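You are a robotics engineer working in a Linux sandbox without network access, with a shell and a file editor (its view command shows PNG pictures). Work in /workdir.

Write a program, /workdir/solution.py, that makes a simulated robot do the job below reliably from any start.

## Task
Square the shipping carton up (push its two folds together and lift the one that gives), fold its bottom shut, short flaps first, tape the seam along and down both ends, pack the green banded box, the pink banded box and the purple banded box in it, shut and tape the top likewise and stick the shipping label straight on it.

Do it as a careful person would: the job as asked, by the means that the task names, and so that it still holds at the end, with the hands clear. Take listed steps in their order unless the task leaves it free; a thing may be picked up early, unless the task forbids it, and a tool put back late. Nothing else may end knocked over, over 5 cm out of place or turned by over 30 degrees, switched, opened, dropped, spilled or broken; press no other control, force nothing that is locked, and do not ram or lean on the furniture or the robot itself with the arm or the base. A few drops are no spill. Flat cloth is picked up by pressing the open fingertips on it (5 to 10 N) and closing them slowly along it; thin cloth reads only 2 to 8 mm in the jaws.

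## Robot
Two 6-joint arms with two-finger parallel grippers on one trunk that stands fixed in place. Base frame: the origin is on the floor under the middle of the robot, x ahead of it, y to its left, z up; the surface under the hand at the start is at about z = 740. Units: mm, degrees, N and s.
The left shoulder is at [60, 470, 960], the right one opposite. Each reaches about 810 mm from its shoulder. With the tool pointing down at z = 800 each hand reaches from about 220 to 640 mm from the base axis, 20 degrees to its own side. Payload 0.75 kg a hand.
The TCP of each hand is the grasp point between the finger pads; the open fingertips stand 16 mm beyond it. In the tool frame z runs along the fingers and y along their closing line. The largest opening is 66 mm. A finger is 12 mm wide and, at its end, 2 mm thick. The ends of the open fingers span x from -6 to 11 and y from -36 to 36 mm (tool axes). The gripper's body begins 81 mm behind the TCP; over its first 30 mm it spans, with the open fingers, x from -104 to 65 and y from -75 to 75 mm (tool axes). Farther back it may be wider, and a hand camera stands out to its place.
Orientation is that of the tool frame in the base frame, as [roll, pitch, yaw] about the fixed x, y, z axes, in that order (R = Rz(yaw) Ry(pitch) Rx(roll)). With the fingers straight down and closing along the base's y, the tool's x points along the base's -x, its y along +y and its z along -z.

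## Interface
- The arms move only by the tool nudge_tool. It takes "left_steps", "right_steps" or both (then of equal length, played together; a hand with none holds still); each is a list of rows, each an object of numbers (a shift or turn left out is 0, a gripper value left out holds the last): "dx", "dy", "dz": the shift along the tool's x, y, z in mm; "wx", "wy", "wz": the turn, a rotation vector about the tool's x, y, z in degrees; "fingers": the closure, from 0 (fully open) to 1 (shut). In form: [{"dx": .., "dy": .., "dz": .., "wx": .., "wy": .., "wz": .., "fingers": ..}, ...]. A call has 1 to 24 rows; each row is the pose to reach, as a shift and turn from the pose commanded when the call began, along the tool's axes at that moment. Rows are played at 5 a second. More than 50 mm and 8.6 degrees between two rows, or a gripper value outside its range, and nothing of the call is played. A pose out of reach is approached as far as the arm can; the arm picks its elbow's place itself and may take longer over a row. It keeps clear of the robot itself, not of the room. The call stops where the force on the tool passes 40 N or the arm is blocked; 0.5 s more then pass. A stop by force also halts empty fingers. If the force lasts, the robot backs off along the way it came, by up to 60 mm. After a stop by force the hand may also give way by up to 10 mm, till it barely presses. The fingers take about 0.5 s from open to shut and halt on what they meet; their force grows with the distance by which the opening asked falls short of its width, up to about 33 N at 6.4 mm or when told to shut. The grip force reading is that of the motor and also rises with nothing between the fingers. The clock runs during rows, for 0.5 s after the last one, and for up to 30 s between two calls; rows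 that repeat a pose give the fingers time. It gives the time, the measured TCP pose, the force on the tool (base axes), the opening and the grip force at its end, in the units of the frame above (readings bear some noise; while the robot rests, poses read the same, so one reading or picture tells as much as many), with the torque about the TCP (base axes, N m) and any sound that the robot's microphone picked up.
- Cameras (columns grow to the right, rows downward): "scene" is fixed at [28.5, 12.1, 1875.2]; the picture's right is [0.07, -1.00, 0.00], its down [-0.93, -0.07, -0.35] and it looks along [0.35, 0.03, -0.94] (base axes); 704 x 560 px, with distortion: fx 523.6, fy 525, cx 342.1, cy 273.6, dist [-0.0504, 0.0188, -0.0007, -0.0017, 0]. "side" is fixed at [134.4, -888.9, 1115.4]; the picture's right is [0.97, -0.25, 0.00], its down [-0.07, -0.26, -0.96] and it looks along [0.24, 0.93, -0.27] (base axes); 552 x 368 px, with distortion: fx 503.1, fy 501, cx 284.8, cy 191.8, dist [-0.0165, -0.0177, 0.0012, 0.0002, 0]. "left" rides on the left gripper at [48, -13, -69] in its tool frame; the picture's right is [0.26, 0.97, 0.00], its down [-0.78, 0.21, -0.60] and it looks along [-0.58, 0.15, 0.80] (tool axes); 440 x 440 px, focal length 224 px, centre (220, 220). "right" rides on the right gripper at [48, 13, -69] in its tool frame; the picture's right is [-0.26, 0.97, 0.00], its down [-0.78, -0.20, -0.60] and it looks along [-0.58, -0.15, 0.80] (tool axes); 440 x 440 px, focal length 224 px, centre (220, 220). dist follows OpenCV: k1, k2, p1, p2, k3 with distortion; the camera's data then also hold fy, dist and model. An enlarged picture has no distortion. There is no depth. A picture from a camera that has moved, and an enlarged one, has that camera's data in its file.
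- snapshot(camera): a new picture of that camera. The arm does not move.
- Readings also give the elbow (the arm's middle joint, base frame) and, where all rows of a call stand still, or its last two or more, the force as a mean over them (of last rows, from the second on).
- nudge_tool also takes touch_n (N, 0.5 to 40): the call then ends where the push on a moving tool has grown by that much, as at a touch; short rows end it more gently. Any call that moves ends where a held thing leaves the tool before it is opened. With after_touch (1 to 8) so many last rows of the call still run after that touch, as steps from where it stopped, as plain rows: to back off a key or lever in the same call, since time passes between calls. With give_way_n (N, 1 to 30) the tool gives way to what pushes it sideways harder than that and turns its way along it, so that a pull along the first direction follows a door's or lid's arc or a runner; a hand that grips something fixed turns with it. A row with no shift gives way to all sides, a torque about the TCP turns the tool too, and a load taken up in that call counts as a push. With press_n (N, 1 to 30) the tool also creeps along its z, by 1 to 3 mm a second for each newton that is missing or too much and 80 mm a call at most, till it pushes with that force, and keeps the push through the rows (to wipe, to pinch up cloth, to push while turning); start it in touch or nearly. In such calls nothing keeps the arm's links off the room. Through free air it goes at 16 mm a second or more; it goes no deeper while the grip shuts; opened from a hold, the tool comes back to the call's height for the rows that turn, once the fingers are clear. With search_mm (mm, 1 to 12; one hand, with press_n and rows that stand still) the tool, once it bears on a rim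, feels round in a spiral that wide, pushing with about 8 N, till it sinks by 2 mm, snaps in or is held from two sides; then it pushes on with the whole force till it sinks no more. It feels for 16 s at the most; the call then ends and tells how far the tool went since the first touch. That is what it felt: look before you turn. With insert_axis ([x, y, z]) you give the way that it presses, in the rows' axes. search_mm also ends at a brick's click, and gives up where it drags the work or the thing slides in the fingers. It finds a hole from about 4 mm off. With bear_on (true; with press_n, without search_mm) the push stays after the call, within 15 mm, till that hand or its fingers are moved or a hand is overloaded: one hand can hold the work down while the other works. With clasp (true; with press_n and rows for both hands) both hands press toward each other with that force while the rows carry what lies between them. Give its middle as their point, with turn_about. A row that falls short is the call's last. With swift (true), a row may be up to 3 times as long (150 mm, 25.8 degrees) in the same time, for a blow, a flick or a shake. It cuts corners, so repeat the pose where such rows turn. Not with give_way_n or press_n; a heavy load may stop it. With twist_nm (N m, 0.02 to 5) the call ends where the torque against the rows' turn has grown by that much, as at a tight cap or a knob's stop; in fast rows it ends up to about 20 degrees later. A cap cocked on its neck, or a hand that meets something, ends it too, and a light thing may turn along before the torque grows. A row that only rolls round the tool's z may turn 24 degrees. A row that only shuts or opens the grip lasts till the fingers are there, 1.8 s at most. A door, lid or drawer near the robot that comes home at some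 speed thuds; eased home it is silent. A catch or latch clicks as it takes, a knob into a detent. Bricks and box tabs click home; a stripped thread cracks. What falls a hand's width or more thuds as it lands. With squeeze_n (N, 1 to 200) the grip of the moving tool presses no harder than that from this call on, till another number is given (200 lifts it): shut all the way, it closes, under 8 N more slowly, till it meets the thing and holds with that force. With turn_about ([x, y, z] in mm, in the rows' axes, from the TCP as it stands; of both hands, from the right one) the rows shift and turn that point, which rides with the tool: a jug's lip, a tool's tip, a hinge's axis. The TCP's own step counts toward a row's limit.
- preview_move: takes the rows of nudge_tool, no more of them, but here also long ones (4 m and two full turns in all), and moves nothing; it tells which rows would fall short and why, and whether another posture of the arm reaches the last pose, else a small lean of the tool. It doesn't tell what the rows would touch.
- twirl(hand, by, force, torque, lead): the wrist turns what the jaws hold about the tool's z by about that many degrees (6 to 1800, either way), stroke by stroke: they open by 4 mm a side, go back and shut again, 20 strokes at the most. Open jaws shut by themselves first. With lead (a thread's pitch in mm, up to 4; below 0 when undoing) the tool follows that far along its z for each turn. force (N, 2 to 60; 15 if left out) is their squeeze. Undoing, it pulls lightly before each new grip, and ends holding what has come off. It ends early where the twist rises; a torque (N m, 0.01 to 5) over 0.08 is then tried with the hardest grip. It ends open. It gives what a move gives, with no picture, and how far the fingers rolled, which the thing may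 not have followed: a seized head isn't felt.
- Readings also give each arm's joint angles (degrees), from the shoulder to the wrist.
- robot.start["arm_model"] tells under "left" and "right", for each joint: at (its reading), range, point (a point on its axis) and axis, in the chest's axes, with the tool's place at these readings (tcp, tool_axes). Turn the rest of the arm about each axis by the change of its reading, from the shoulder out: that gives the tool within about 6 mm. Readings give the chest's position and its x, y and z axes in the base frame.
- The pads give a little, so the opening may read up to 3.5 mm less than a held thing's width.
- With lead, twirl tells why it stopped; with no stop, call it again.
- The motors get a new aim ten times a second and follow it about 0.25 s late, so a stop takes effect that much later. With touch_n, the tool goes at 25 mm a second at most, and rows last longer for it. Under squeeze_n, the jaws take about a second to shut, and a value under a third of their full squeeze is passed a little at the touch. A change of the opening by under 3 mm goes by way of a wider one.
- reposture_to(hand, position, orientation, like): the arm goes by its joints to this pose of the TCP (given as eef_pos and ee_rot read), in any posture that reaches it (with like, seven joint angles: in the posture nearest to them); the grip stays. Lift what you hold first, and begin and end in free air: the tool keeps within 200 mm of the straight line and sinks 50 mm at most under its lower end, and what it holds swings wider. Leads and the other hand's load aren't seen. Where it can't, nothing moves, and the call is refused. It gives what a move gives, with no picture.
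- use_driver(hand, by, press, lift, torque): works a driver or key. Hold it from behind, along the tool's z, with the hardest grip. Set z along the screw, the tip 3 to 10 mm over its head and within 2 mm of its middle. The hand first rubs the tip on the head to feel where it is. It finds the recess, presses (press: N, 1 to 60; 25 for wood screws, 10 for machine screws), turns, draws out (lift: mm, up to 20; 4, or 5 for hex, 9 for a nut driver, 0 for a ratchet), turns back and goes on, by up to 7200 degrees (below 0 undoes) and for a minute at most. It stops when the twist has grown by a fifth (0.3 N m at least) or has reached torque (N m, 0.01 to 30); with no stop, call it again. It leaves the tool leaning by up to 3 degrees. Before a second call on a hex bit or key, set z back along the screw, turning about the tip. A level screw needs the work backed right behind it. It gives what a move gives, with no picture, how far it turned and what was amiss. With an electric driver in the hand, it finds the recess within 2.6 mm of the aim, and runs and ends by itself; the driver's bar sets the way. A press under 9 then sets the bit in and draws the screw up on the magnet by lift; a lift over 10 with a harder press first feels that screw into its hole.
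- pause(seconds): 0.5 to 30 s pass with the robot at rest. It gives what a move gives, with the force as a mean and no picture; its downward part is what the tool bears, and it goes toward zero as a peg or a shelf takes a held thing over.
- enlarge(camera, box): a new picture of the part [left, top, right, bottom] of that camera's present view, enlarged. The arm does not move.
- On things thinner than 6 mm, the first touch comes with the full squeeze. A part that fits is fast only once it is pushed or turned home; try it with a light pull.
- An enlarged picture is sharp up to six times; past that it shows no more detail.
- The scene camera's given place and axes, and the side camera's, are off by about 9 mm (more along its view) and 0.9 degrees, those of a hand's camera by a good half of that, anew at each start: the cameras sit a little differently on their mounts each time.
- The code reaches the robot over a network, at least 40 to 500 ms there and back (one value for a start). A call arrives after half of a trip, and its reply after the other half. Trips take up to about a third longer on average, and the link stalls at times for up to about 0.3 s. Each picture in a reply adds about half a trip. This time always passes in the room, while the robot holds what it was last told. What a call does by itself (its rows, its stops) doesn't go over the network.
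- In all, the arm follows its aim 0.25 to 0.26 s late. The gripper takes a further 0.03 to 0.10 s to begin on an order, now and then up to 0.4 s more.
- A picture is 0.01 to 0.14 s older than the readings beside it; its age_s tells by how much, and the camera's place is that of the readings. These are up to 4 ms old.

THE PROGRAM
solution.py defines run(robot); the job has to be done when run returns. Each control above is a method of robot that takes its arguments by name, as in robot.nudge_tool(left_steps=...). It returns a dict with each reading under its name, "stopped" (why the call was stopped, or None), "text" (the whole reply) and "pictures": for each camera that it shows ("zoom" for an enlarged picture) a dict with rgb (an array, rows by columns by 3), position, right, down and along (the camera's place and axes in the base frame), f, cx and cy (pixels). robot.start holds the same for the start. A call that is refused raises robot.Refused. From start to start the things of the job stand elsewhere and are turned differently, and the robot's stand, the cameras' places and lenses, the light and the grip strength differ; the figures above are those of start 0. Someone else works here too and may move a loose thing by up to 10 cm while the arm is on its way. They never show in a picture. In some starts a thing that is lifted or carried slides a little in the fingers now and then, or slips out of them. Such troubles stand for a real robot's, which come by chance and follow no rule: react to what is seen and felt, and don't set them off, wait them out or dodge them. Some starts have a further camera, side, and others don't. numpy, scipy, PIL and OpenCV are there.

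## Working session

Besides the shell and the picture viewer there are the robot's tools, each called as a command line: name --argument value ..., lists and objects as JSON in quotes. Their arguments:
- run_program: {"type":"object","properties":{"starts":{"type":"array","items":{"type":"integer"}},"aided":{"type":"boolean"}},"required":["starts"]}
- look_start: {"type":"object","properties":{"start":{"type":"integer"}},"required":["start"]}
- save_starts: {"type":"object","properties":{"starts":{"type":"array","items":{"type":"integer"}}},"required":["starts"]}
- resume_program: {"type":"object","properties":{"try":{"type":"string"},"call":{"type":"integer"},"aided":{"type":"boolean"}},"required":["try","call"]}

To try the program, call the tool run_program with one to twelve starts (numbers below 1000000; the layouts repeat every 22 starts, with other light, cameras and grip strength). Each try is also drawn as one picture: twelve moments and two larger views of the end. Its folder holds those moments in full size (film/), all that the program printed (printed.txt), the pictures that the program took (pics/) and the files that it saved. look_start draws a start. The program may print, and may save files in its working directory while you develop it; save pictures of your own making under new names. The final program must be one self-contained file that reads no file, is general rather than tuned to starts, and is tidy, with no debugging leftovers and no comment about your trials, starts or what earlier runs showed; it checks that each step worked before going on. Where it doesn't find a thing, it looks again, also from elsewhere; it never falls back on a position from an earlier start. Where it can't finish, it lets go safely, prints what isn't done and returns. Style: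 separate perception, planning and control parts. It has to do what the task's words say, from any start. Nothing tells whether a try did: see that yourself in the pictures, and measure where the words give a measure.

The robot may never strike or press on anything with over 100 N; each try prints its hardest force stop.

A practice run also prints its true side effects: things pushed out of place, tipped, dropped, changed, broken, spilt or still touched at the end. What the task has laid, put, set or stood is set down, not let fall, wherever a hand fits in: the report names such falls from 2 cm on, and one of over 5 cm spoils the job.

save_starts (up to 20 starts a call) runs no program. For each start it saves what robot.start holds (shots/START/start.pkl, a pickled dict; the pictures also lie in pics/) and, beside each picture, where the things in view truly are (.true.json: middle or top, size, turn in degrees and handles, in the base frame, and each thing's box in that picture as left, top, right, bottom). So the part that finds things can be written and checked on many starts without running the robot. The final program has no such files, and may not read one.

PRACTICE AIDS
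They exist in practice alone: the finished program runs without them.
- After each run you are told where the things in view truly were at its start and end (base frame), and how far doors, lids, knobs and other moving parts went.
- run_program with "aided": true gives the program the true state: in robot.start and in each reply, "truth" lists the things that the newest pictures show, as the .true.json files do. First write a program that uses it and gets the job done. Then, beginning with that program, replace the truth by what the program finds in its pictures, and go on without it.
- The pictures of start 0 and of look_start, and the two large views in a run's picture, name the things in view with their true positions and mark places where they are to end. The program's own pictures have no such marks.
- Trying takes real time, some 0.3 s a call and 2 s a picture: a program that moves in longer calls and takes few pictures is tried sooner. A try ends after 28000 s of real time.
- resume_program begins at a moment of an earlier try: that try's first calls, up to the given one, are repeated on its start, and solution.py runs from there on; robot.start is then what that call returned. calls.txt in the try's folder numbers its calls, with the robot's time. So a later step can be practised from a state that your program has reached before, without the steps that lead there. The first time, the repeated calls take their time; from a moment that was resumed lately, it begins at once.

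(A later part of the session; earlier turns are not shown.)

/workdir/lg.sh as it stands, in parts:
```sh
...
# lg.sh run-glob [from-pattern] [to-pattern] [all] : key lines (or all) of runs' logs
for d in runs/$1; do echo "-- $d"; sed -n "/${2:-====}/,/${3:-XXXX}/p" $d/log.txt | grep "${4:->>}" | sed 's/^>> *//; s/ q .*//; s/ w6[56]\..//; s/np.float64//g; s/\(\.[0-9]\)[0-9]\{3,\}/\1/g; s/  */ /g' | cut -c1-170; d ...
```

```bash
cd /workdir && cat src/d_planning.py
```

```text
# ---------------------------------------------------------------------------
# Planning: where the hands go
# ---------------------------------------------------------------------------
class Stop:
    """A waypoint: a pose, a finger closure, and a push (N) that the point `at` (tool frame) is to exert there."""

    def __init__(self, pose, fingers=None, push=(0, 0, 0), at=(0, 0, TIP)):
        self.pose, self.fingers, self.push, self.at = pose, fingers, np.array(push, float), np.array(at, float)

    def toward(self, other, t):
        return Stop(self.pose.toward(other.pose, t), other.fingers, self.push + (other.push - self.push) * t, other.at)

    def shifted(self, d):
        return Stop(self.pose.shifted(d), self.fingers, self.push, self.at)


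SIDE = {"left": 1.0, "right": -1.0}
REST = {h: tip_at((320, s * 320, 1080), aim(-s * 50, 70)) for h, s in SIDE.items()}       # beside the carton
TUCKED = {h: tip_at((150, s * 190, 1010), aim(-s * 72, 85)) for h, s in SIDE.items()}     # out of the scene camera's way
# Where each thing is looked for first: the middle of a stretch of table, and how far the stretch reaches
STRETCHES = {"green": (vec(490, 440, 0), 220), "pink": (vec(490, 440, 0), 220), "purple": (vec(490, 440, 0), 220),
             "gun": (vec(440, -270, 8), 175), "label": (vec(440, -410, 0), 175)}
# The tool's azimuth, pitch and roll, and the camera's distance, for the views that calibrate each arm
CALIBRATION_VIEWS = {
    "left": ((-100, 30, -150, 340), (-80, 30, 180, 340), (-160, 105, -150, 270), (0, 60, -60, 340),
             (20, 30, 180, 340), (-20, 30, 180, 340), (100, 105, -90, 270), (-120, 75, -30, 270)),
    "right": ((120, 60, 60, 340), (80, 60, -90, 340), (0, 45, 150, 270), (20, 30, 180, 340),
              (0, 30, 180, 340), (-160, 105, 180, 270), (100, 45, 180, 270), (80, 30, 180, 340))}


def looking_at(point, R, mount, distance):
    """The TCP pose with these axes whose camera has the point a little above its picture's middle."""
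    return Pose(point - R @ (mount @ (unit((0, -0.25, 1)) * distance)), R)


def closure(width):
    return 1 - width / 66.0


def eased(hand, pose):
    """A pose, leant toward the shoulder about the fingertips as far as it takes to leave the elbow bent."""
    axis = unit(np.cross(pose.p - SHOULDER[hand], Z))
    for lean in range(0, 40, 2):
        leant = pose.turned(from_rotvec(axis * lean), pose @ (Z * TIP))
        if np.linalg.norm(leant @ (Z * -WRIST) - SHOULDER[hand]) < 575:
            break
    return leant


def touch(frame, point, normal, R, force=0.0, width=0.0):
    """The shut fingertips, or one of the open ones, pressing on a point of a face (all given in a frame)."""
    contact = vec(4.5, width / 2 + 1 if width else 0, TIP)
    clear = np.abs(R.T @ normal) @ vec(6.5, 1 if width else 2, 0)
    return Stop(frame @ Pose(point + normal * clear - R @ contact, R), closure(width), -frame.R @ normal * force, contact)


def flap_spot(out, angle, reach, side, gap=0.0):
    """A point of an upper flap's outer face and its normal; `out` points from the carton's middle to the flap's wall."""
    half, hinge = (HALF_LENGTH, SHORT_HINGE) if out[0] else (HALF_WIDTH, LONG_HINGE)
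    normal = out * cos(angle) + Z * sin(angle)
    along = Z * cos(angle) - out * sin(angle)
    return out * (half + CARD / 2) + Z * hinge + along * reach + normal * (CARD / 2 + gap) + np.cross(Z, out) * side, normal


# -- Squaring
FLAT_HEIGHTS = {"left": 10.4, "right": 13.4}            # of the flat carton's upper face, above the table
TABLE_FRICTION = 0.4


def on_flat(place, force=0.0, lift=0.0):
    """Both fingertips on the flat carton at an (x, y, azimuth)."""
    frame = level(place[0], place[1], TABLE, place[2])
    return tuple(touch(frame, vec(s * 125, 0, FLAT_HEIGHTS[h] + lift), Z, rot_z(-place[2]) @ aim(-s * 90, 75), force)
                 for h, s in SIDE.items())


FLAT_RIM = np.vstack([block(np.linspace(-204, 204, 25), (-149, 149), (TABLE,)),
                      block((-204, 204), np.linspace(-149, 149, 19), (TABLE,))])


def flat_room(places, round_it):
    """How far the flat carton stays from the things round it, at each of these (x, y, azimuth)."""
    rims = np.array([level(x, y, 0, azimuth) @ FLAT_RIM for x, y, azimuth in places])
    return np.min([thing.distance(rims) for thing in round_it], axis=0)


def dragging(start, end, round_it, force):
    """Pairs of waypoints that slide the flat carton past the things round it, against the table's friction."""
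    def route(via):
        return np.vstack([np.linspace(start[:3], via, 5), np.linspace(via, end, 5)[1:]])

    def merit(places):
        length = np.linalg.norm(np.diff(places, axis=0) * (1, 1, 2.5), axis=1).sum()
        return np.minimum(flat_room(places, round_it), 8).sum() - 0.05 * length
    vias = (start[:3] + end) / 2 + block(range(-40, 41, 20), range(-40, 41, 20), (-12, -6, 0, 6, 12))
    pairs = [on_flat(place, force) for place in max(map(route, vias), key=merit)]
    for before, after in zip(pairs, pairs[1:]):
        for a, b in zip(before, after):
            way = b.pose.p - a.pose.p
            b.push += TABLE_FRICTION * force * way / (np.linalg.norm(way) + 1)
    return pairs[1:]


class Squaring:
    """The fingertips at the two folds of a flat carton, `aside` toward the robot from their middles.

    Lengths run from the middle of the wall that stays down.
    """

    LEFT_FOLD, RIGHT_FOLD = 126.0, -287.0
    END = vec(378, -10, 90)             # where the carton is slid to while it opens
    PARTED, SQUARE = 25.0, 80.0         # shears from which the carton counts as open, and as square
    HEIGHTS = {"left": TABLE + 3.5, "right": TABLE + 8.3}

    def __init__(self, place, aside):
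        self.frame = level(place[0], place[1], 0, place[2]) @ Pose(X * HALF_WIDTH * cos(place[3]))
        self.end = level(*self.END[:2], 0, self.END[2]) if place[3] < self.PARTED else self.frame
        self.aside = aside

    def finger(self, hand, along, height, pitch, push=(0, 0), slid=0.0):
        frame = self.frame.toward(self.end, slid)
        pose = frame @ tip_at((along, self.aside, height), aim(90 + 90 * SIDE[hand], pitch))
        return Stop(pose, 1, frame.R @ vec(push[0], 0, push[1]))

    def at_folds(self, heights, out=0.0, force=0.0, rise=0.0):
        """Pushing the folds together, the right one raised by `rise`."""
        span = np.sqrt((self.LEFT_FOLD - self.RIGHT_FOLD) ** 2 - (rise + 7 * (rise > 0)) ** 2)
        pitch = np.interp(rise, (0, 20, 45, 70), (75, 72, 66, 64))
        return (self.finger("left", self.LEFT_FOLD + out, heights["left"], 90, (-force, 0)),
                self.finger("right", self.LEFT_FOLD - span - out, heights["right"] + rise, pitch, (force, 0)))

    def beside_folds(self, force):
        """Pressing on the table just outside the folds."""
        return (self.finger("left", self.LEFT_FOLD + 8, TABLE + 1.2, 90, (0, -force)),
                self.finger("right", self.RIGHT_FOLD - 8, TABLE + 3.3, 75, (0, -force)))

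    def opened(self, angle, force, out=0.0):
        """The walls at this angle to each other; past square the carton rolls over its right lower edge."""
        slid = np.interp(angle, (35, 62), (0, 1))
        reach = np.interp(angle, (60, 85), (165, 153))
        left_pitch, right_pitch = np.interp(angle, (40, 75), (88, 46)), np.interp(angle, (30, 88), (64, 60))
        roll = max(0, angle - 92)
        wall = angle - roll
        edge = vec(-HALF_LENGTH, TABLE + 4)
        above = 11 * cos(left_pitch) + np.interp(angle, (40, 62), (-2, 1.5))
        left = edge + 2 * HALF_LENGTH * vec(cos(roll), sin(roll)) + (4 + out, above + out)
        off = 4 * vec(sin(wall), cos(wall)) if reach < 160 else vec(3, 0)
        right = edge + reach * vec(-cos(wall), sin(wall)) - off - (out, 0)
        push = unit(right - left) * force
        return self.finger("left", *left, left_pitch, push, slid), self.finger("right", *right, right_pitch, -push, slid)


def skin(solids):
    """Corners of the solids and points between them."""
    return np.vstack([(solid[:, None] + solid[None]).reshape(-1, 3) / 2 for solid in solids])


def squaring_place(round_it):
    """The flat carton's place and the hands' `aside` that leave most room, near the middle between the arms."""
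    hand = np.unique(skin(hand_solids(0)).round(), axis=0)
    tall = [thing for thing in round_it if thing.high[2] > BOARDS]
    places = block(range(358, 419, 10), range(0, 71, 5), range(78, 103, 3))
    frames = [level(x, y, 0, azimuth) for x, y, azimuth in places]
    offside = 0.03 * np.hypot(places[:, 0] - 378, places[:, 1] - 30) + 0.1 * abs(places[:, 2] - 90)
    levers = np.array([max((frame.inverse() @ shoulder)[1] for shoulder in SHOULDER.values()) for frame in frames])
    beside_carton = flat_room(places, round_it) + 2

    def room(points, things):
        points = np.array([frame @ points for frame in frames])
        return np.min([thing.distance(points) for thing in things], axis=0)

    def merit(aside):
        plan = Squaring((0, 0, 0, FLAT_SHEAR), aside)
        left, right = (stop.pose @ hand for stop in plan.at_folds(plan.HEIGHTS, out=9))
        fingertip = right[right[:, 2] < BOARDS + 6] - Z * 50
        rooms = [room(left, tall) + 6, room(right, tall) + 4, room(fingertip, round_it) + 8, beside_carton]
        tightest = np.min(rooms, axis=0)
        # The waists are the softest joints, so the line of the push has to pass near both shoulders
        return np.minimum(tightest, 16) - offside - 0.2 * np.maximum(levers - aside - 345, 0) - 0.02 * abs(aside - 20)
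    asides = (0, 20, 40)
    merits = np.array([merit(aside) for aside in asides])
    which, where = np.unravel_index(merits.argmax(), merits.shape)
    return places[where], asides[which]


# -- Moving the carton between the hands
FOLDING_PLACE, PACKING_PLACE, TAPING_PLACE = vec(368, 20, 90), vec(360, 95, 90), vec(355, -28, 147)
TURNING_PLACE, TURNED_PLACE = vec(375, 25, 90), vec(365, 10, 90)
END_WALL = HALF_LENGTH + CARD + 1


def carrying(pose, force=0.0, out=0.0, lift=0.0):
    """The shut fingertips on the short walls of the standing carton, so high that the hands pass over open flaps."""
    turn = (heading(pose.R[:, 0]), (90, 148))
    axes = {"left": aim(np.interp(*turn, (-90, -52)), 58), "right": aim(np.interp(*turn, (90, 113)), 53)}
    return tuple(Stop(eased(h, tip_at(pose @ vec(s * (END_WALL + out), 0, 42 + lift), axes[h])),
                      1, -s * force * pose.R[:, 0]) for h, s in SIDE.items())


def round_flaps(carton, place, width, lift=0.0):
    """Each hand round the top of a short flap of the standing sleeve, which shears at a touch if it is not held so."""
    pose, R, stops = carton.pose(place), aim(-90, np.interp(place[0], (420, 470), (72, 62))), []
    for hand, s in SIDE.items():
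        wall = pose @ level(s * HALF_LENGTH, 0, SHORT_HINGE + FLAP + lift, 90 - place[3])
        grip = wall @ Pose((s * CARD / 2, 15, -12), R)
        stops.append(Stop(eased(hand, grip) if lift > 40 else grip, closure(width)))
    return tuple(stops)


class Turn:
    """A way to turn the carton about its length, with spread fingers on a spot of each short wall.

    The stages tell the angle turned, the height of the carton's middle and the hands' pitch about their fingertips.
    """

    def __init__(self, roll, spot, fingers, stages):
        self.roll, self.spot, self.fingers, self.stages = roll, spot, fingers, stages

    def hands(self, pose, stage, force=0.0, out=0.0, lift=0.0):
        """`pose` is the level frame at the carton's middle."""
        angle, _, pitch = self.stages[stage]
        frame = pose.shifted(Z * lift) @ Pose(R=rot_x(angle))
        return tuple(Stop(frame @ tip_at((s * (END_WALL + out), *self.spot), rot_x(self.roll) @ aim(90 + 90 * s, pitch)),
                          self.fingers, -s * force * pose.R[:, 0]) for s in SIDE.values())

    def path(self, start, end, force):
        poses = [start.toward(end, (angle / self.stages[-1][0]) ** 2) for angle, _, _ in self.stages]
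        return [self.hands(pose, k, force, lift=self.stages[k][1] - pose.p[2]) for k, pose in enumerate(poses)]


# The open sleeve shears at a touch, so the fingers that stand it up are spread across it as well as along it
STAND_UP = Turn(45, (20, 25), 0.1, ((0, 840, 45), (15, 876, 40), (30, 904, 25), (60, 928, -8), (90, 903, -30)))
TURN_OVER = Turn(180, (0, -12), 0.45, ((0, 914, -43), (-10, 935, -40), (-45, 935, -25), (-90, 935, 0), (-135, 935, 25),
                                       (-150, 935, 31), (-170, 870, 38), (-180, 826, 43)))


# -- Folding
def on_short_flaps(pose, angle, force=0.0, gap=0.0, reach=None):
    """Both hands from the robot's side on the short flaps; they follow them well into the empty carton."""
    reach = reach or np.interp(angle, (30, 60, 135), (60, 50, 32))
    R, spread = aim(-90, np.interp(angle, (30, 100), (65, 80))), np.interp(angle, (95, 135), (8, 0))
    return tuple(touch(pose, *flap_spot(s * X, angle, reach, -s * 8, gap), rot_y(s * spread) @ R, force)
                 for s in SIDE.values())


def on_far_flap(pose, angle, force=0.0, gap=0.0):
    return touch(pose, *flap_spot(-Y, angle, 64, 42, gap), aim(165, 35), force)


def on_near_flap(pose, angle, force=0.0, gap=0.0):
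    """On the empty carton it is right opposite the other hand, as the carton would spin between them otherwise."""
    side, R = (35, aim(-50, 62)) if pose.p[2] < TABLE + FLAP else (-42, aim(-35, 45))
    return touch(pose, *flap_spot(Y, angle, 64, side, gap), R, force)


def on_long_flaps(pose, angle, force=0.0, gap=0.0):
    return on_far_flap(pose, angle, force, gap), on_near_flap(pose, angle, force, gap)


def on_left_flap(pose, angle, force=0.0, gap=0.0, roll=0.0, width=66.0, side_force=0.0):
    """One finger of the open left hand on the short flap; rolled, the other finger draws the near long flap in."""
    reach = np.interp(angle, (30, 90), (46, 36))
    stop = touch(pose, *flap_spot(X, angle, reach, 42, gap), aim(180, 30, -roll), force, width)
    return Stop(stop.pose, stop.fingers, stop.push - pose.R @ Y * side_force, stop.at)


def on_right_flap(pose, angle, force=0.0, gap=0.0):
    return touch(pose, *flap_spot(-X, angle, 46, 25, gap), aim(0, 30), force)


# -- Taping
GUN_GRIP = Pose((-45, -20.5, 26), aim(0, 58, 180))      # the TCP in the gun's frame
GUN_WEIGHT, GUN_CENTRE = 2.6, vec(20, -12, 29)
ON_END, ON_TOP = HALF_LENGTH + CARD + ROLLER_RADIUS, LID + ROLLER_RADIUS     # where the roller's axle runs


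def gun_frame(place):
    return level(place[0], place[1], BOARDS, place[2])


def gun_astray(place, home):
    return np.linalg.norm(place[:2] - home[:2]) > 32 or abs(wrap(place[2] - home[2], 360)) > 20


def raising_gun(gun, grip, clear=0.0):
    """TCP poses that stand the lying gun up on its nose, and one in the air from which it reaches the carton."""
    gun = gun.turned(rot_z(min(0, 10 - heading(gun.R[:, 0]))), gun.p)       # keeps the wrist from going straight
    gun = gun.shifted(X * max(0, 392 - gun.p[0]))                           # and the hand off the robot's plate
    nose, azimuth = gun @ NOSE, heading(gun.R[:, 0])

    def held(pitch, yaw, at):
        R = rot_z(yaw) @ rot_y(pitch)
        return Pose(at - R @ NOSE, R) @ grip
    pivot = [held(60 * t, azimuth - (azimuth + 15) * t * t, nose + X * (470 - nose[0]) * t + Z * clear * min(1, 3 * t))
             for t in np.linspace(0, 1, 7)]
    return pivot, held(70, -60, vec(460, nose[1] + 10, BOARDS + 64))


def rolling(pose, grip, x, z, lean, y=0.0):
    """The gun over the carton's seam with its roller at (x, z), the handle leaning back by `lean`."""
    forward_axis = -(sin(lean) * X + cos(lean) * Z)
    R = np.c_[forward_axis, np.cross(Y, forward_axis), Y]
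    return Stop(pose @ Pose(vec(x, y, z) - R @ ROLLER, R) @ grip, at=grip.inverse() @ ROLLER)


class Face:
    """The tape's track on the first end wall (side -1), the lid (0) or the last end wall (1).

    The gun stands as square to it as the table and the robot's plate allow, lest it pry the fingers open.
    """

    def __init__(self, pose, grip, side):
        self.pose, self.grip, self.side = pose, grip, side
        self.normal = pose.R @ (X * side if side else Z)
        self.forces = (5.5, 6.3, 7.0) if side else (10.0, 12.0, 14.0)       # the tape takes from about 4 N on
        self.aside, self.swerve = 0.0, 0.0      # where the roller is wanted, and how far the pressing arm misses that

    def roller(self, along, out=0.0, force=0.0, under_way=False):
        """The roller at a height on a wall or at a length on the lid, `out` from where the face should be."""
        push = -self.normal * force + self.pose.R @ X * force * 0.08 * (under_way and not self.side)     # against its drag
        y = self.aside - self.swerve * (force > 0)
        if self.side:
            lean = -62.0 if self.side < 0 else np.interp(self.pose.p[2] + along, (815, 865), (68, 81))
            stop = rolling(self.pose, self.grip, self.side * ON_END, along, lean, y)
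        else:
            stop = rolling(self.pose, self.grip, along, ON_TOP, np.interp(along, (-55, 112), (-3, 18)), y)
        return Stop(stop.pose.shifted(self.normal * out), None, push, stop.at)

    def steer(self, error):
        """Take note of how far the pressing roller is from where it was sent."""
        self.swerve = np.clip(error @ self.pose.R @ Y, -12, 12)


def viewing_ends(pose):
    """Each hand's camera facing an end of the carton."""
    return {"left": pose @ tip_at((175, 0, 75), aim(180, 60)), "right": pose @ tip_at((-165, 20, 75), aim(-20, 60))}


def astride_seam(pose, height, force=0.0):
    """The open left hand with one finger on each long flap."""
    return Stop(pose @ tip_at((30, 0, LID + 2 + height), aim(180, 55)), 0, -Z * force)


def beside_seam(pose, height, force=0.0):
    return Stop(pose @ tip_at((30, -58, LID + 3 + height), aim(115, 40)), 1, -Z * force)


# -- Packing
BOX_WEIGHT = 2.0
BOX_GRIP = Pose((14, 0, 100), aim(0, 74))       # the TCP in a box's frame
OVER_THE_TABLE = vec(380, 340, 1080)            # the TCP between the boxes and the carton, with a box above the flaps
SLOTS = {"green": -1, "pink": 1, "purple": 0}   # along the carton: the two outer boxes go in first


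def box_frame(place):
    """A box's frame, with x the way along it that points away from the left shoulder."""
    outward = heading(place[:2] - SHOULDER["left"][:2])
    return level(place[0], place[1], BOARDS, outward + wrap(place[2] - outward, 180))


def box_grasp(box):
    """The TCP on a standing box; the hand leans a little where the arm would be stretched or near the wall."""
    def strain(pose):
        reach = np.linalg.norm(pose @ (Z * -WRIST) - SHOULDER["left"])
        return max(reach - 585, 0) + max((pose @ np.vstack(hand_solids(66)))[:, 1].max() - 618, 0)
    poses = [box @ Pose(BOX_GRIP.p, rot_x(lean) @ BOX_GRIP.R) for lean in sorted(range(-8, 9), key=abs)]
    return min(poses, key=strain)


def over_box(place, height):
    return eased("left", box_grasp(box_frame(place)).shifted(Z * height))


def slot_frame(slot, tilt=0.0):
    return level((84 if tilt else 70) * slot, 0, 2 * CARD - LID, -90)


def in_slot(pose, grip, slot, height, dip=0.0, back=0.0, tilt=15.0):
    """A box above its slot. It dips its far corner to pass the flaps, and tilts its foot toward the carton's end."""
    box = Pose((back, 0, height)).turned(rot_y(-dip), vec(back - BOX[0] / 2, 0, height))
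    box = box.turned(rot_x(slot * tilt), vec(0, -BOX[1] / 2 * slot, height))
    return pose @ slot_frame(slot, tilt) @ box @ grip


# -- Labelling
LABEL_PLACE = Pose((0, 42, LID))                # on the near long flap, its long side along the seam


def label_frame(place):
    return level(place[0], place[1], FEEDER_TOP, place[2])


def pinching(frame, x, z, pitch, width, slide=(0, 0, 0)):
    """The fingers, one above the other, at a point over a label's middle line; askew, to spare the wrist's range.

    `slide` tells how far the label is off along and across in them, and how far it is turned.
    """
    R = aim(0, 0, 90) @ rot_y(-20)
    pinch = Pose((x, 0, z), rot_y(pitch)) @ level(*slide[:2], 0, slide[2]).inverse()
    return Stop(frame @ pinch @ Pose(-R @ vec(4.5, 0, TIP), R), closure(width))


def dabbing(frame, x, height, force=0.0):
    """The half-open left hand on the label."""
    return Stop(touch(frame, vec(x, 0, height), Z, aim(165, 60)).pose, 0.45, -Z * force)
```

```bash
cd /workdir && cat src/e_motion.py
```

```text
# ---------------------------------------------------------------------------
# Control: moving the arms
# ---------------------------------------------------------------------------
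STIFFNESS = vec(68.0, 265.0, 260.0, 40.0, 60.0, 10.4)     # N m a radian, from the waist to the wrist


class Arm:
    """One arm: where it is told to be, where it is, and what its joints' offsets and friction are."""

    def __init__(self, name, reply):
        self.name = name
        self.base = Pose()                                          # how the arm's foot stands off its stated place
        self.offset = np.zeros(6)                                   # true angles less read angles
        self.drag = np.c_[np.zeros(6), [0.15, 0.55, 0.45, 0.25, 0.3, 0.25]]   # droop and friction band
        self.drag_cov = np.tile(np.diag([0.3, 0.03]), (6, 1, 1))
        self.way = np.zeros(6)
        self.load, self.load_at = 0.0, np.zeros(3)                  # weight held (N), and where (tool frame)
        self.read(reply)
        self.resync()
        self.in_step = True                                         # whether the robot's command is known exactly

    def read(self, reply):
        rpy = reply[self.name + "_ee_rot"]
        self.reading = Pose(reply[self.name + "_eef_pos"], rot_z(rpy[2]) @ rot_y(rpy[1]) @ rot_x(rpy[0]))
        angles = np.delete(np.array(reply[self.name + "_joint angles"], float), 2)
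        finer = inverse(self.name, self.reading, angles)
        self.angles = finer if finer is not None and np.abs(finer - angles).max() < 0.5 else angles
        self.force = np.array(reply[self.name + "_ft_force"], float)
        self.width = reply[self.name + "_gripper_width"]

    def resync(self):
        """After a stop the robot's command is about where the arm is."""
        self.command, self.aim, self.goal_angles = self.reading, Stop(self.pose), self.angles + self.offset
        self.in_step = False

    def correct(self, base, offset):
        self.base, self.offset, self.goal_angles = base, offset, self.goal_angles + offset - self.offset
        self.aim = Stop(self.forward(self.goal_angles), self.aim.fingers, self.aim.push, self.aim.at)

    def forward(self, angles):
        return self.base @ forward(self.name, angles)

    def inverse(self, pose, near=None):
        return inverse(self.name, self.base.inverse() @ pose, near)

    def margin(self, pose):
        """How far (degrees) the joints stay within their ranges at a pose."""
        angles = self.inverse(pose)
        return joint_margin(None if angles is None else angles - self.offset)

    def swing(self, start, end):
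        """The most that a joint turns between two poses."""
        first = self.inverse(start)
        last = None if first is None else self.inverse(end, first)
        return 0.0 if last is None else np.abs(last - first).max()

    @property
    def goal(self):
        return self.aim.pose

    @property
    def pose(self):
        return self.forward(self.angles + self.offset)

    @property
    def tip(self):
        return self.pose @ vec(0, 0, TIP)

    @property
    def stretched(self):
        return self.angles[2] < 62

    @property
    def error(self):
        """From where the working point was sent to where it is."""
        return self.pose @ self.aim.at - self.goal @ self.aim.at

    def allowance(self, way):
        """How far the joints' commands must lie beyond where they are to rest, coming this way."""
        return way * self.drag[:, 1] - self.drag[:, 0]

    def commands(self, stops, free):
        """For each stop the (goal angles, way, give, command angles); the command makes up for offsets and friction too."""
        out, way = [], self.way.copy()
        last = self.angles + self.offset if free else self.goal_angles
        near = self.goal_angles
        for stop in stops:
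            pose = stop.pose
            near = self.inverse(pose, near)
            if joint_margin(None if near is None else near - self.offset) < 1.0:
                raise Trouble("the %s arm cannot reach %s" % (self.name, np.round(pose.p)))
            moves = np.abs(near - last) > 0.06
            way = np.where(moves, np.sign(near - last), way)
            last = np.where(moves, near, last)
            torque = (stop.push @ jacobian(self.name, near, pose @ stop.at)
                      + self.load * Z @ jacobian(self.name, near, pose @ self.load_at))
            give = np.degrees(torque / 1000 / STIFFNESS)
            out.append((near, way, give, near - self.offset + self.allowance(way) + give))
        return out

    def learn(self, before, error):
        """After a move through free air, refine the droop and friction of the joints that moved or should have."""
        driven = np.maximum(np.abs(self.angles - before), np.abs(self.goal_angles - self.offset - before)) > 0.15
        for j in np.flatnonzero(driven & (np.abs(error) < 2.5)):
            H = vec(1, -self.way[j])
            P = self.drag_cov[j] + np.diag([0.02, 0.0005])
            gain = P @ H / (H @ P @ H + 0.03)
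            self.drag[j] += gain * (error[j] - H @ self.drag[j])
            self.drag_cov[j] = P - np.outer(gain, H @ P)
        self.drag[:, 1] = np.clip(self.drag[:, 1], 0.0, 1.0)


class Motion:
    """Plays paths of true poses. A waypoint is a Pose or a Stop."""

    ROWS = 24

    def __init__(self, robot):
        self.robot = robot
        self.reply, self.sounds = robot.start, []
        self.arms = {h: Arm(h, robot.start) for h in HANDS}
        self.left, self.right = self.arms["left"], self.arms["right"]

    def take(self, reply):
        self.reply = reply
        self.sounds += [word.strip() for line in reply["text"].splitlines() if line.startswith("heard:")
                        for word in line[6:].split(",")]
        for arm in self.arms.values():
            arm.read(reply)
            if reply.get("stopped"):
                arm.resync()
        return reply

    def spread(self, paths, step, turn):
        """Cut the waypoints of one or both hands into rows that are played together."""
        rows = {h: [] for h in paths}
        at = {h: self.arms[h].aim for h in paths}
        for points in zip(*paths.values()):
            points = {h: w if isinstance(w, Stop) else Stop(w) for h, w in zip(paths, points)}
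            gaps = np.array([at[h].pose.gap(w.pose) + (np.linalg.norm(w.push - at[h].push),
                                                       self.arms[h].swing(at[h].pose, w.pose)) for h, w in points.items()])
            n = max(1, int(np.ceil((gaps / (step, turn, 2.0, 14.0)).max() - 1e-6)))
            for h, stop in points.items():
                rows[h] += [at[h].toward(stop, (k + 1) / n) for k in range(n)]
                at[h] = stop
        return rows

    def move(self, left=None, right=None, step=30.0, turn=6.0, free=True):
        """Follow the waypoints; `free` tells that nothing is touched.

        The joints' friction alone can set off a force stop, the more so in a stretched arm, so the rest of the way is
        tried again after one.
        """
        paths = {h: w if isinstance(w, list) else [w] for h, w in zip(HANDS, (left, right)) if w is not None}
        idle = {h: arm.aim for h, arm in self.arms.items() if h not in paths}
        rest = self.follow(self.spread(paths, step, turn), free)
        for _ in range(3 if any(arm.stretched for arm in self.arms.values()) else 1):
            if rest:
                count = len(next(iter(rest.values())))
                rest.update({h: [stop] * count for h, stop in idle.items()})
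                rest = self.follow(self.spread(rest, min(step, 12), turn), False)
        if rest:
            raise Trouble("the robot %s" % self.reply["stopped"])

    def follow(self, rows, free):
        """Play rows in as many calls as it takes; gives the rows that a stop left over."""
        for h in rows:
            self.arms[h].commands(rows[h], free)            # raises before anything moves if one is out of reach
        for first in range(0, len(next(iter(rows.values()))), self.ROWS):
            if not self.play({h: r[first:first + self.ROWS] for h, r in rows.items()}, free):
                row = re.search(r"row (\d+)", self.reply["stopped"])
                return {h: r[first:first + self.ROWS][int(row[1]) - 1 if row else -1:] + r[first + self.ROWS:]
                        for h, r in rows.items()}
        return None

    def together(self, pairs, **options):
        """Move both hands along (left, right) pairs of waypoints."""
        self.move([pair[0] for pair in pairs], [pair[1] for pair in pairs], **options)

    def play(self, rows, free):
        plans, steps = {}, {}
        for h, hand_rows in rows.items():
            arm = self.arms[h]
            plans[h] = arm.commands(hand_rows, free)
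            steps[h + "_steps"], previous = [], arm.command
            for (*_, angles), stop in zip(plans[h], hand_rows):
                target = forward(h, angles)
                excess = max(np.array(previous.gap(target)) / (49.0, 8.4))
                previous = previous.toward(target, 1 / excess) if excess > 1 else target
                change = arm.command.inverse() @ previous
                row = dict(zip(("dx", "dy", "dz", "wx", "wy", "wz"), map(float, np.r_[change.p, to_rotvec(change.R)])))
                if stop.fingers is not None:
                    row["fingers"] = float(stop.fingers)
                steps[h + "_steps"].append(row)
            plans[h] = plans[h][-1] + (previous, arm.angles)
        reply = self.take(self.robot.nudge_tool(**steps))
        if "left the tool" in (reply["stopped"] or "") and (self.left.load or self.right.load):
            raise Trouble("it slipped out of the fingers")
        if reply["stopped"]:
            return False
        for h, (goal_angles, way, give, angles, command, before) in plans.items():
            arm = self.arms[h]
            arm.aim, arm.goal_angles, arm.way, arm.command = rows[h][-1], goal_angles, way, command
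            if h + " hand out of reach" in reply["text"]:
                arm.resync()
            elif free and arm.in_step:
                arm.learn(before, arm.angles - angles + give)
            elif free:                                      # where the arm has come to rest tells what its command is
                arm.command, arm.in_step = forward(h, arm.angles + arm.allowance(way) + give), True
        return True

    def sweep(self, hand, pose, count=8):
        """Waypoints on which the joints go evenly to a pose."""
        arm = self.arms[hand]
        start, end = arm.goal_angles, arm.inverse(pose)
        if end is None:
            raise Trouble("the %s arm cannot reach %s" % (hand, np.round(pose.p)))
        return [arm.forward(start + (end - start) * (k + 1) / count) for k in range(count)]

    def settle(self, hands, within=1.2, tries=3):
        """In free air, correct the hands till their working points are that close to where they were sent."""
        for _ in range(tries):
            off = {h: [self.arms[h].aim] * 2 for h in hands if np.linalg.norm(self.arms[h].error) > within}
            if not off:
                return
            self.move(**off)

    def bear(self, tries=6, **stops):
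        """Press on the surfaces at these stops; tells for each hand the shift from where its surface was expected."""
        shifts = {h: np.zeros(3) for h in stops}
        for _ in range(tries):
            self.move(**{h: stop.shifted(shifts[h]) for h, stop in stops.items()}, step=6, free=False)
            sinking = []
            for h, stop in stops.items():
                way = unit(stop.push)
                sinking.append(way @ self.arms[h].error)
                shifts[h] += way * sinking[-1]
            if np.abs(sinking).max() < 0.7:
                break
        return shifts

    def grip(self, hand, fingers):
        """Move only the fingers; tells the opening."""
        self.take(self.robot.nudge_tool(**{hand + "_steps": [{"fingers": float(fingers)}] * 3}))
        return self.arms[hand].width

    def wait(self, seconds):
        self.take(self.robot.pause(seconds=seconds))

    def travel(self, fingers=None, **targets):
        """Take one or both hands through free air to these poses or stops, by their joints."""
        stops = {h: w if isinstance(w, Stop) else Stop(w, fingers) for h, w in targets.items()}
        self.move(**{h: [Stop(pose, stop.fingers) for pose in self.sweep(h, stop.pose)] for h, stop in stops.items()},
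                  step=45, turn=8)


class Eyes:
    """Takes pictures and places their cameras truly."""

    def __init__(self, motion):
        self.motion = motion
        pictures = motion.robot.start["pictures"]
        self.whole = View(pictures["scene"], camera_pose(pictures["scene"]))
        self.scene_error = np.zeros(6)
        self.mounts = {h: motion.arms[h].reading.inverse() @ camera_pose(pictures[h]) for h in HANDS}

    def arm_solids(self, hand):
        arm = self.motion.arms[hand]
        elbow, wrist, R = arm_points(hand, arm.angles + arm.offset)
        joints = (SHOULDER[hand], elbow, wrist, wrist + 90 * R[:, 2])
        knuckle = np.vstack([np.eye(3) * 55, np.eye(3) * -55, block(*[(-32, 32)] * 3)])
        return placed(arm.pose, hand_solids(arm.width)) + [np.vstack([a + knuckle, b + knuckle])
                                                           for a, b in zip(joints, joints[1:])]

    def scene(self, point, radius):
        """The scene camera's enlarged view of what lies within `radius` of a point."""
        middle = self.whole.project(np.array(point, float))
        half = radius * self.whole.focal / self.whole.depth(np.array(point, float))
        size = self.whole.hidden.shape[::-1]
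        box = np.r_[np.clip(middle - half, 0, size), np.clip(middle + half, 0, size)]
        picture = self.motion.robot.enlarge(camera="scene", box=[int(v) for v in box])["pictures"]["zoom"]
        view = View(picture, nudged(camera_pose(picture), self.scene_error))
        view.hide(self.arm_solids("left") + self.arm_solids("right"), 4)
        return view

    def hand(self, hand):
        arm = self.motion.arms[hand]
        view = View(self.motion.robot.snapshot(camera=hand)["pictures"][hand], arm.pose @ self.mounts[hand])
        view.hide(placed(arm.pose, hand_solids(arm.width)[:2]), 8)
        return view
```

```bash
cd /workdir && sed -n '/==== seal2/,/SETBACK/p' runs/077_start113/log.txt | cut -c1-250 | sed -n 1,70p
```

```text
>> ==== seal2 #381 t775
>>     #382 true [355.4  97.4 806.2] az 91.5 up [  0   0 100] th 88 leB=90 baT=53 frT=53 leT=89 riT=89
>>     seen [354.4  98.5  91.6  87.7] 1.00 0.99
  #383 t778 l tip 350 261 903 err 0.7 3.8 -2.0 r0.7 F 0 0 4 w0.0 q 17 0 126 42 50 -94
  #383 t778 r tip 359 -64 903 err -1.8 1.6 -0.5 r0.5 F -8 -5 1 w0.0 q 43 18 103 43 41 -78
>>     #384 true [355.5  97.5 806.1] az 91.5 up [  0   0 100] th 88 leB=90 riB=90 baT=53 frT=53 leT=89 riT=89
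>>     check [354.5  98.5  91.6  87.7] 1.00 0.98
  #385 t779 l tip 350 245 848 err 3.0 3.2 0.4 r0.6 F 2 0 4 w0.0 q 20 9 128 49 41 -103
  #385 t779 r tip 359 -48 848 err 0.8 1.3 -1.5 r0.4 F -6 -6 2 w0.0 q 44 25 103 50 34 -85
  #386 t780 l tip 350 245 848 err 1.4 1.0 -1.4 r0.3 F -1 0 4 w0.0 q 21 9 128 50 41 -103
  #386 t780 r tip 359 -48 848 err -1.8 0.2 -3.5 r0.6 F 8 7 -6 w0.0 q 44 25 103 50 34 -84
  #387 t781 l tip 350 245 848 err 0.5 -0.0 0.7 r0.2 F 9 -4 -4 w0.0 q 21 9 128 50 41 -103
  #387 t781 r tip 359 -48 848 err -3.0 0.8 -3.1 r0.6 F 6 7 -6 w0.0 q 44 25 103 51 34 -85
  #388 t782 r tip 359 -48 848 err -0.8 -1.6 -4.1 r1.0 F 3 4 -6 w0.0 q 44 25 103 49 34 -83
  #389 t784 l tip 351 223 848 err -0.2 0.9 -0.6 r0.5 F -6 14 2 w0.0 q 24 10 127 51 39 -101
  #389 t784 r tip 358 -26 848 err 5.5 -0.6 4.8 r1.1 F -7 -17 1 w0.0 q 46 27 99 48 34 -80
  #390 t790 l tip 248 39 852 err -1.2 9.9 -9.6 r1.6 F -11 17 2 w0.0 q 70 15 118 -27 19 44
  #390 t790 r tip 462 -86 852 err -1.8 1.8 6.2 r0.8 F -3 -12 2 w0.0 q 30 42 71 41 67 -99
  #391 t791 l tip 245 30 852 err -1.0 10.0 -10.4 r2.0 F -12 18 2 w0.0 q 71 16 116 -28 21 46
  #391 t791 r tip 465 -86 852 err -2.3 2.2 6.5 r0.7 F -4 -11 1 w0.0 q 30 42 70 41 68 -99
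  #392 t792 l tip 241 23 852 err -2.3 9.9 -10.3 r1.9 F -11 17 4 w0.0 q 73 17 115 -28 21 48
  #392 t792 r tip 465 -87 852 err -2.3 1.6 5.4 r0.8 F 17 -1 0 w0.0 q 30 42 70 41 68 -100
  #393 t794 l tip 245 30 845 err -3.0 8.2 -8.9 r1.7 F 3 -10 -4 w0.0 q 72 17 116 -29 19 49
  #393 t794 r tip 465 -86 845 err 0.3 3.6 6.9 r0.8 F -11 -6 2 w0.0 q 30 43 69 41 67 -100
  #394 t795 l tip 223 42 848 err -1.8 8.4 -8.9 r1.4 F 3 -9 -6 w0.0 q 75 14 120 -35 19 57
  #394 t795 r tip 487 -98 848 err -0.1 3.7 4.8 r0.6 F -13 -8 1 w0.0 q 28 46 63 40 71 -99
  #395 t796 l tip 212 48 903 err -2.3 5.8 -9.7 r1.6 F 0 -1 -8 w0.0 q 76 6 118 -24 28 46
  #395 t796 r tip 498 -104 903 err -2.3 2.9 -2.2 r0.6 F 3 1 -5 w0.0 q 27 44 57 39 78 -95
  #396 t800 l tip 320 320 1080 err -4.4 -4.5 5.4 r1.3 F 2 -1 -6 w0.0 q 24 -25 109 10 76 -25
  #396 t800 r tip 320 -320 1080 err -3.0 -2.5 3.9 r1.0 F 6 2 5 w0.0 q 22 -25 110 10 76 -29
>>     #397 true [361.4 -14.7 806.3] az 142.7 up [  0   0 100] th 88 baT=53 frT=53 leT=89 riT=89
>>     seen [360.4 -15.2 142.7  87.5] 1.00 0.90
  #398 t804 l tip 231 83 903 err 0.2 6.8 -7.4 r1.3 F 0 -1 4 w0.0 q 69 1 125 -17 24 31
  #398 t804 r tip 490 -114 903 err -2.0 0.8 -0.7 r0.4 F -13 -7 0 w0.0 q 26 40 65 38 75 -95
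>>     #399 true [361.4 -14.7 806.2] az 142.7 up [  0   0 100] th 88 leB=90 riB=90 baT=53 frT=53 leT=89 riT=89
>>     check [360.2 -15.1 142.5  87.5] 0.95 0.95
  #400 t805 l tip 244 74 848 err 2.1 3.4 -3.0 r0.7 F -1 0 4 w0.0 q 68 11 125 -26 14 40
  #400 t805 r tip 476 -104 848 err -0.1 2.6 0.8 r0.5 F 1 1 4 w0.0 q 28 42 71 41 66 -100
  #401 t806 l tip 244 74 848 err -0.4 0.1 -2.3 r0.2 F 1 -1 -6 w0.0 q 68 11 125 -26 14 40
  #401 t806 r tip 476 -104 848 err -4.3 1.4 -3.6 r1.0 F -10 -5 2 w0.0 q 28 43 71 41 67 -100
  #402 t807 l tip 244 74 848 err 0.9 -0.7 0.8 r0.4 F 3 -2 -7 w0.0 q 68 10 125 -27 14 41
  #402 t807 r tip 476 -104 848 err -1.4 0.4 -4.2 r0.6 F 13 7 -3 w0.0 q 28 43 71 40 66 -100
  #403 t808 r tip 476 -104 848 err -0.2 1.2 -1.7 r0.4 F 13 8 -5 w0.0 q 28 43 71 41 66 -100
  #404 t811 l tip 261 61 848 err -1.2 0.2 -1.2 r0.4 F -11 13 3 w0.0 q 66 13 121 -19 15 31
  #404 t811 r tip 459 -91 848 err 1.6 1.2 1.1 r0.6 F 19 1 -6 w0.0 q 30 41 74 42 64 -99
  #405 t812 l tip 250 39 852 err -2.1 2.3 -2.7 r0.3 F -11 17 3 w0.0 q 70 15 117 -28 18 45
  #405 t812 r tip 460 -95 852 err -0.1 1.3 2.9 r0.5 F 0 -9 -1 w0.0 q 29 41 73 41 67 -101
  #406 t814 l tip 250 39 845 err -2.9 0.9 -2.8 r0.3 F 0 0 3 w0.0 q 71 16 117 -30 17 48
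  #406 t814 r tip 460 -95 845 err 1.0 1.0 2.5 r0.5 F -10 -5 1 w0.0 q 29 41 73 41 66 -101
  #407 t816 l tip 229 53 848 err -0.5 1.4 -1.3 r0.2 F 4 -9 -4 w0.0 q 73 13 121 -34 18 54
  #407 t816 r tip 481 -109 848 err 3.3 2.2 5.8 r0.8 F -12 -6 1 w0.0 q 27 44 68 40 69 -101
  #408 t817 l tip 218 60 903 err -2.1 0.2 -3.0 r0.7 F 0 -2 -7 w0.0 q 74 4 120 -23 27 43
  #408 t817 r tip 492 -116 903 err 1.3 -1.2 -0.4 r0.3 F 2 2 -6 w0.0 q 26 42 62 38 77 -96
  #409 t820 l tip 320 320 1080 err -2.0 -1.6 6.7 r1.2 F 2 -1 -5 w0.0 q 24 -25 109 10 76 -25
  #409 t820 r tip 320 -320 1080 err 0.1 -1.9 6.6 r1.6 F 6 3 4 w0.0 q 22 -25 109 10 76 -29
>>     #410 true [362.3 -17.3 806.3] az 142.3 up [  0   0 100] th 88 baT=53 frT=52 leT=89 riT=89
>>     seen [361.5 -18.  142.3  87.6] 1.00 0.89
  #411 t824 l tip 233 81 903 err 1.5 1.6 -3.0 r0.7 F 0 0 4 w0.0 q 69 2 123 -16 24 30
  #411 t824 r tip 490 -117 903 err -0.6 2.4 -0.2 r0.5 F -13 -6 0 w0.0 q 26 40 65 38 75 -95
>>     #412 true [362.4 -17.3 806.2] az 142.4 up [  0   0 100] th 88 leB=90 riB=90 baT=53 frT=52 leT=89 riT=89
>>     check [361.3 -18.1 142.2  87.6] 0.95 0.96
  #413 t825 l tip 246 72 848 err 3.7 3.1 -1.3 r0.7 F 0 -1 5 w0.0 q 67 11 124 -23 14 37
  #413 t825 r tip 477 -108 848 err -1.4 1.7 2.4 r0.6 F 1 0 3 w0.0 q 28 42 71 41 67 -101
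  #414 t826 l tip 246 72 848 err -2.2 -0.8 -1.5 r0.7 F 2 -6 -5 w0.0 q 69 11 124 -26 14 39
  #414 t826 r tip 477 -108 848 err -1.3 1.4 0.1 r0.1 F 1 0 3 w0.0 q 28 42 72 41 66 -101
  #415 t827 l tip 246 72 848 err 1.8 1.5 -1.9 r0.5 F 3 -8 -3 w0.0 q 68 11 124 -26 14 40
  #416 t828 l tip 246 72 848 err -0.1 1.6 -1.1 r0.4 F 1 -2 -8 w0.0 q 68 11 124 -23 14 37
  #417 t831 l tip 263 58 848 err -1.4 1.1 -1.0 r0.6 F -11 14 2 w0.0 q 66 13 120 -19 15 31
  #417 t831 r tip 460 -94 848 err -0.6 -1.2 -4.7 r1.2 F 23 2 -4 w0.0 q 30 41 75 41 64 -99
  #418 t833 l tip 250 39 852 err -0.8 2.3 -1.6 r0.4 F -10 17 2 w0.0 q 71 15 117 -29 19 47
```

```bash
cd /workdir && for d in runs/07[4-7]_start*; do echo -n "$d: "; sed -n '/==== seal2/,/homed/p' $d/log.txt | grep 'seen' | sed 's/.*seen//; s/np.float64//g; s/\(\.[0-9]\)[0-9]\{1,\}/\1/g; s/  */ /g' | head -5 | tr '\n' ' ' | cut -c1-200; echo; done; grep -n "def apart" -A5 src/*.py
```

```text
runs/074_start80:  [356.6 94.3 95.5 91. ] 1.0 0.9  [354.6 -25.4 147.6 91.5] 1.0 0.8 

runs/074_start82:  [355.6 88.7 90.5 91.6] 1.0 0.8  [353.3 -26.3 148.3 92.4] 1.0 0.8 

runs/074_start84:  [360.7 95.8 95.2 91.9] 1.0 0.9  [355.7 -27.3 149.6 91. ] 1.0 0.8 

runs/074_start86:  [356. 96. 89. 88.3] 1.0 0.9  [352.1 -32. 145.3 86.8] 1.0 0.8 

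runs/074_start87:  [363.7 92.8 89.9 90.7] 1.0 0.8  [358.6 -30.8 147.8 89.9] 1.0 0.8 

runs/074_start88:  [358.8 96. 93.3 90.2] 1.0 0.9  [357.5 -29.1 145.9 90.5] 1.0 0.8 

runs/074_start89:  [352. 98.1 91.1 88.4] 1.0 0.9  [354.7 -21.7 144.3 88.2] 1.0 0.8  [354.8 -23.1 143.8 88.1] 1.0 0.9  [355.2 -24.6 143.6 88.1] 1.0 0.9 

runs/074_start90:  [358.6 93.3 90.5 91.6] 1.0 0.9  [354.9 -29.5 145.9 89.3] 1.0 0.8 

runs/075_start101: 
runs/075_start102: 
runs/075_start103: 
runs/075_start104: 
runs/075_start105: 
runs/075_start106: 
runs/075_start107: 
runs/075_start108: 
runs/075_start109: 
runs/075_start110: 
runs/075_start111: 
runs/076_start101: 
runs/077_start112:  [353.9 97.7 91.4 88.1] 1.0 0.9  [353.6 -28.1 143.9 88.5] 1.0 0.8 

runs/077_start113:  [354.4 98.5 91.6 87.7] 1.0 0.9  [360.4 -15.2 142.7 87.5] 1.0 0.9  [361.5 -18. 142.3 87.6] 1.0 0.8  [361.4 -19.8 141.7 87.5] 1.0 0.9  [361.4 -19.8 141.7 87.6] 1.0 0.9 

runs/077_start114:  [367.4 95. 91.6 91.1] 0.9 0.9  [356.5 -28.3 148.2 89. ] 1.0 0.7 

runs/077_start115:  [352. 96.7 94.8 92. ] 1.0 0.9  [352.8 -25.4 148. 92.8] 1.0 0.9 

runs/077_start116:  [355.5 96.1 95.2 90.1] 1.0 0.9  [353.8 -31.2 147.8 91.2] 1.0 0.9 

runs/077_start117:  [351.9 96.1 89.8 87.6] 1.0 0.9  [351.9 -28.6 144.3 88.8] 1.0 0.8 

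runs/077_start118:  [353.2 97.1 94.9 91.5] 0.8 0.9  [353.9 -31.7 148. 90.5] 1.0 0.8 

runs/077_start119:  [359.1 97.7 95.7 90.6] 1.0 0.9  [354.3 -29.1 148.2 91.2] 1.0 0.9 

runs/077_start120:  [350.1 94.3 88.5 88. ] 1.0 0.9  [351.5 -28.7 144.6 87.4] 1.0 0.9 

runs/077_start121:  [361.3 100. 94.6 90.6] 1.0 0.9  [357.4 -28.5 148.2 90.2] 1.0 0.8 

runs/077_start122:  [354. 97.2 91.6 88.5] 1.0 0.9  [353. -29.7 146.3 88.9] 1.0 0.9 

runs/077_start123:  [361.1 97.2 89.1 89. ] 1.0 0.9  [353.2 -28.5 145.4 86.6] 1.0 0.9 

src/a_geometry.py:57:def apart(a, b):
src/a_geometry.py-58-    """How far two places (x, y, azimuth) differ, as the shift of a point 150 mm from their middle."""
src/a_geometry.py-59-    return np.linalg.norm(a[:2] - b[:2]) + 150 * abs(np.radians(wrap(a[2] - b[2], 180)))
src/a_geometry.py-60-
src/a_geometry.py-61-
src/a_geometry.py-62-def rot_x(deg):sed: can't read runs/075_start101/log.txt: No such file or directory
sed: can't read runs/075_start102/log.txt: No such file or directory
sed: can't read runs/075_start103/log.txt: No such file or directory
sed: can't read runs/075_start104/log.txt: No such file or directory
sed: can't read runs/075_start105/log.txt: No such file or directory
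sed: can't read runs/075_start106/log.txt: No such file or directory
sed: can't read runs/075_start107/log.txt: No such file or directory
sed: can't read runs/075_start108/log.txt: No such file or directory
sed: can't read runs/075_start109/log.txt: No such file or directory
sed: can't read runs/075_start110/log.txt: No such file or directory
sed: can't read runs/075_start111/log.txt: No such file or directory
```

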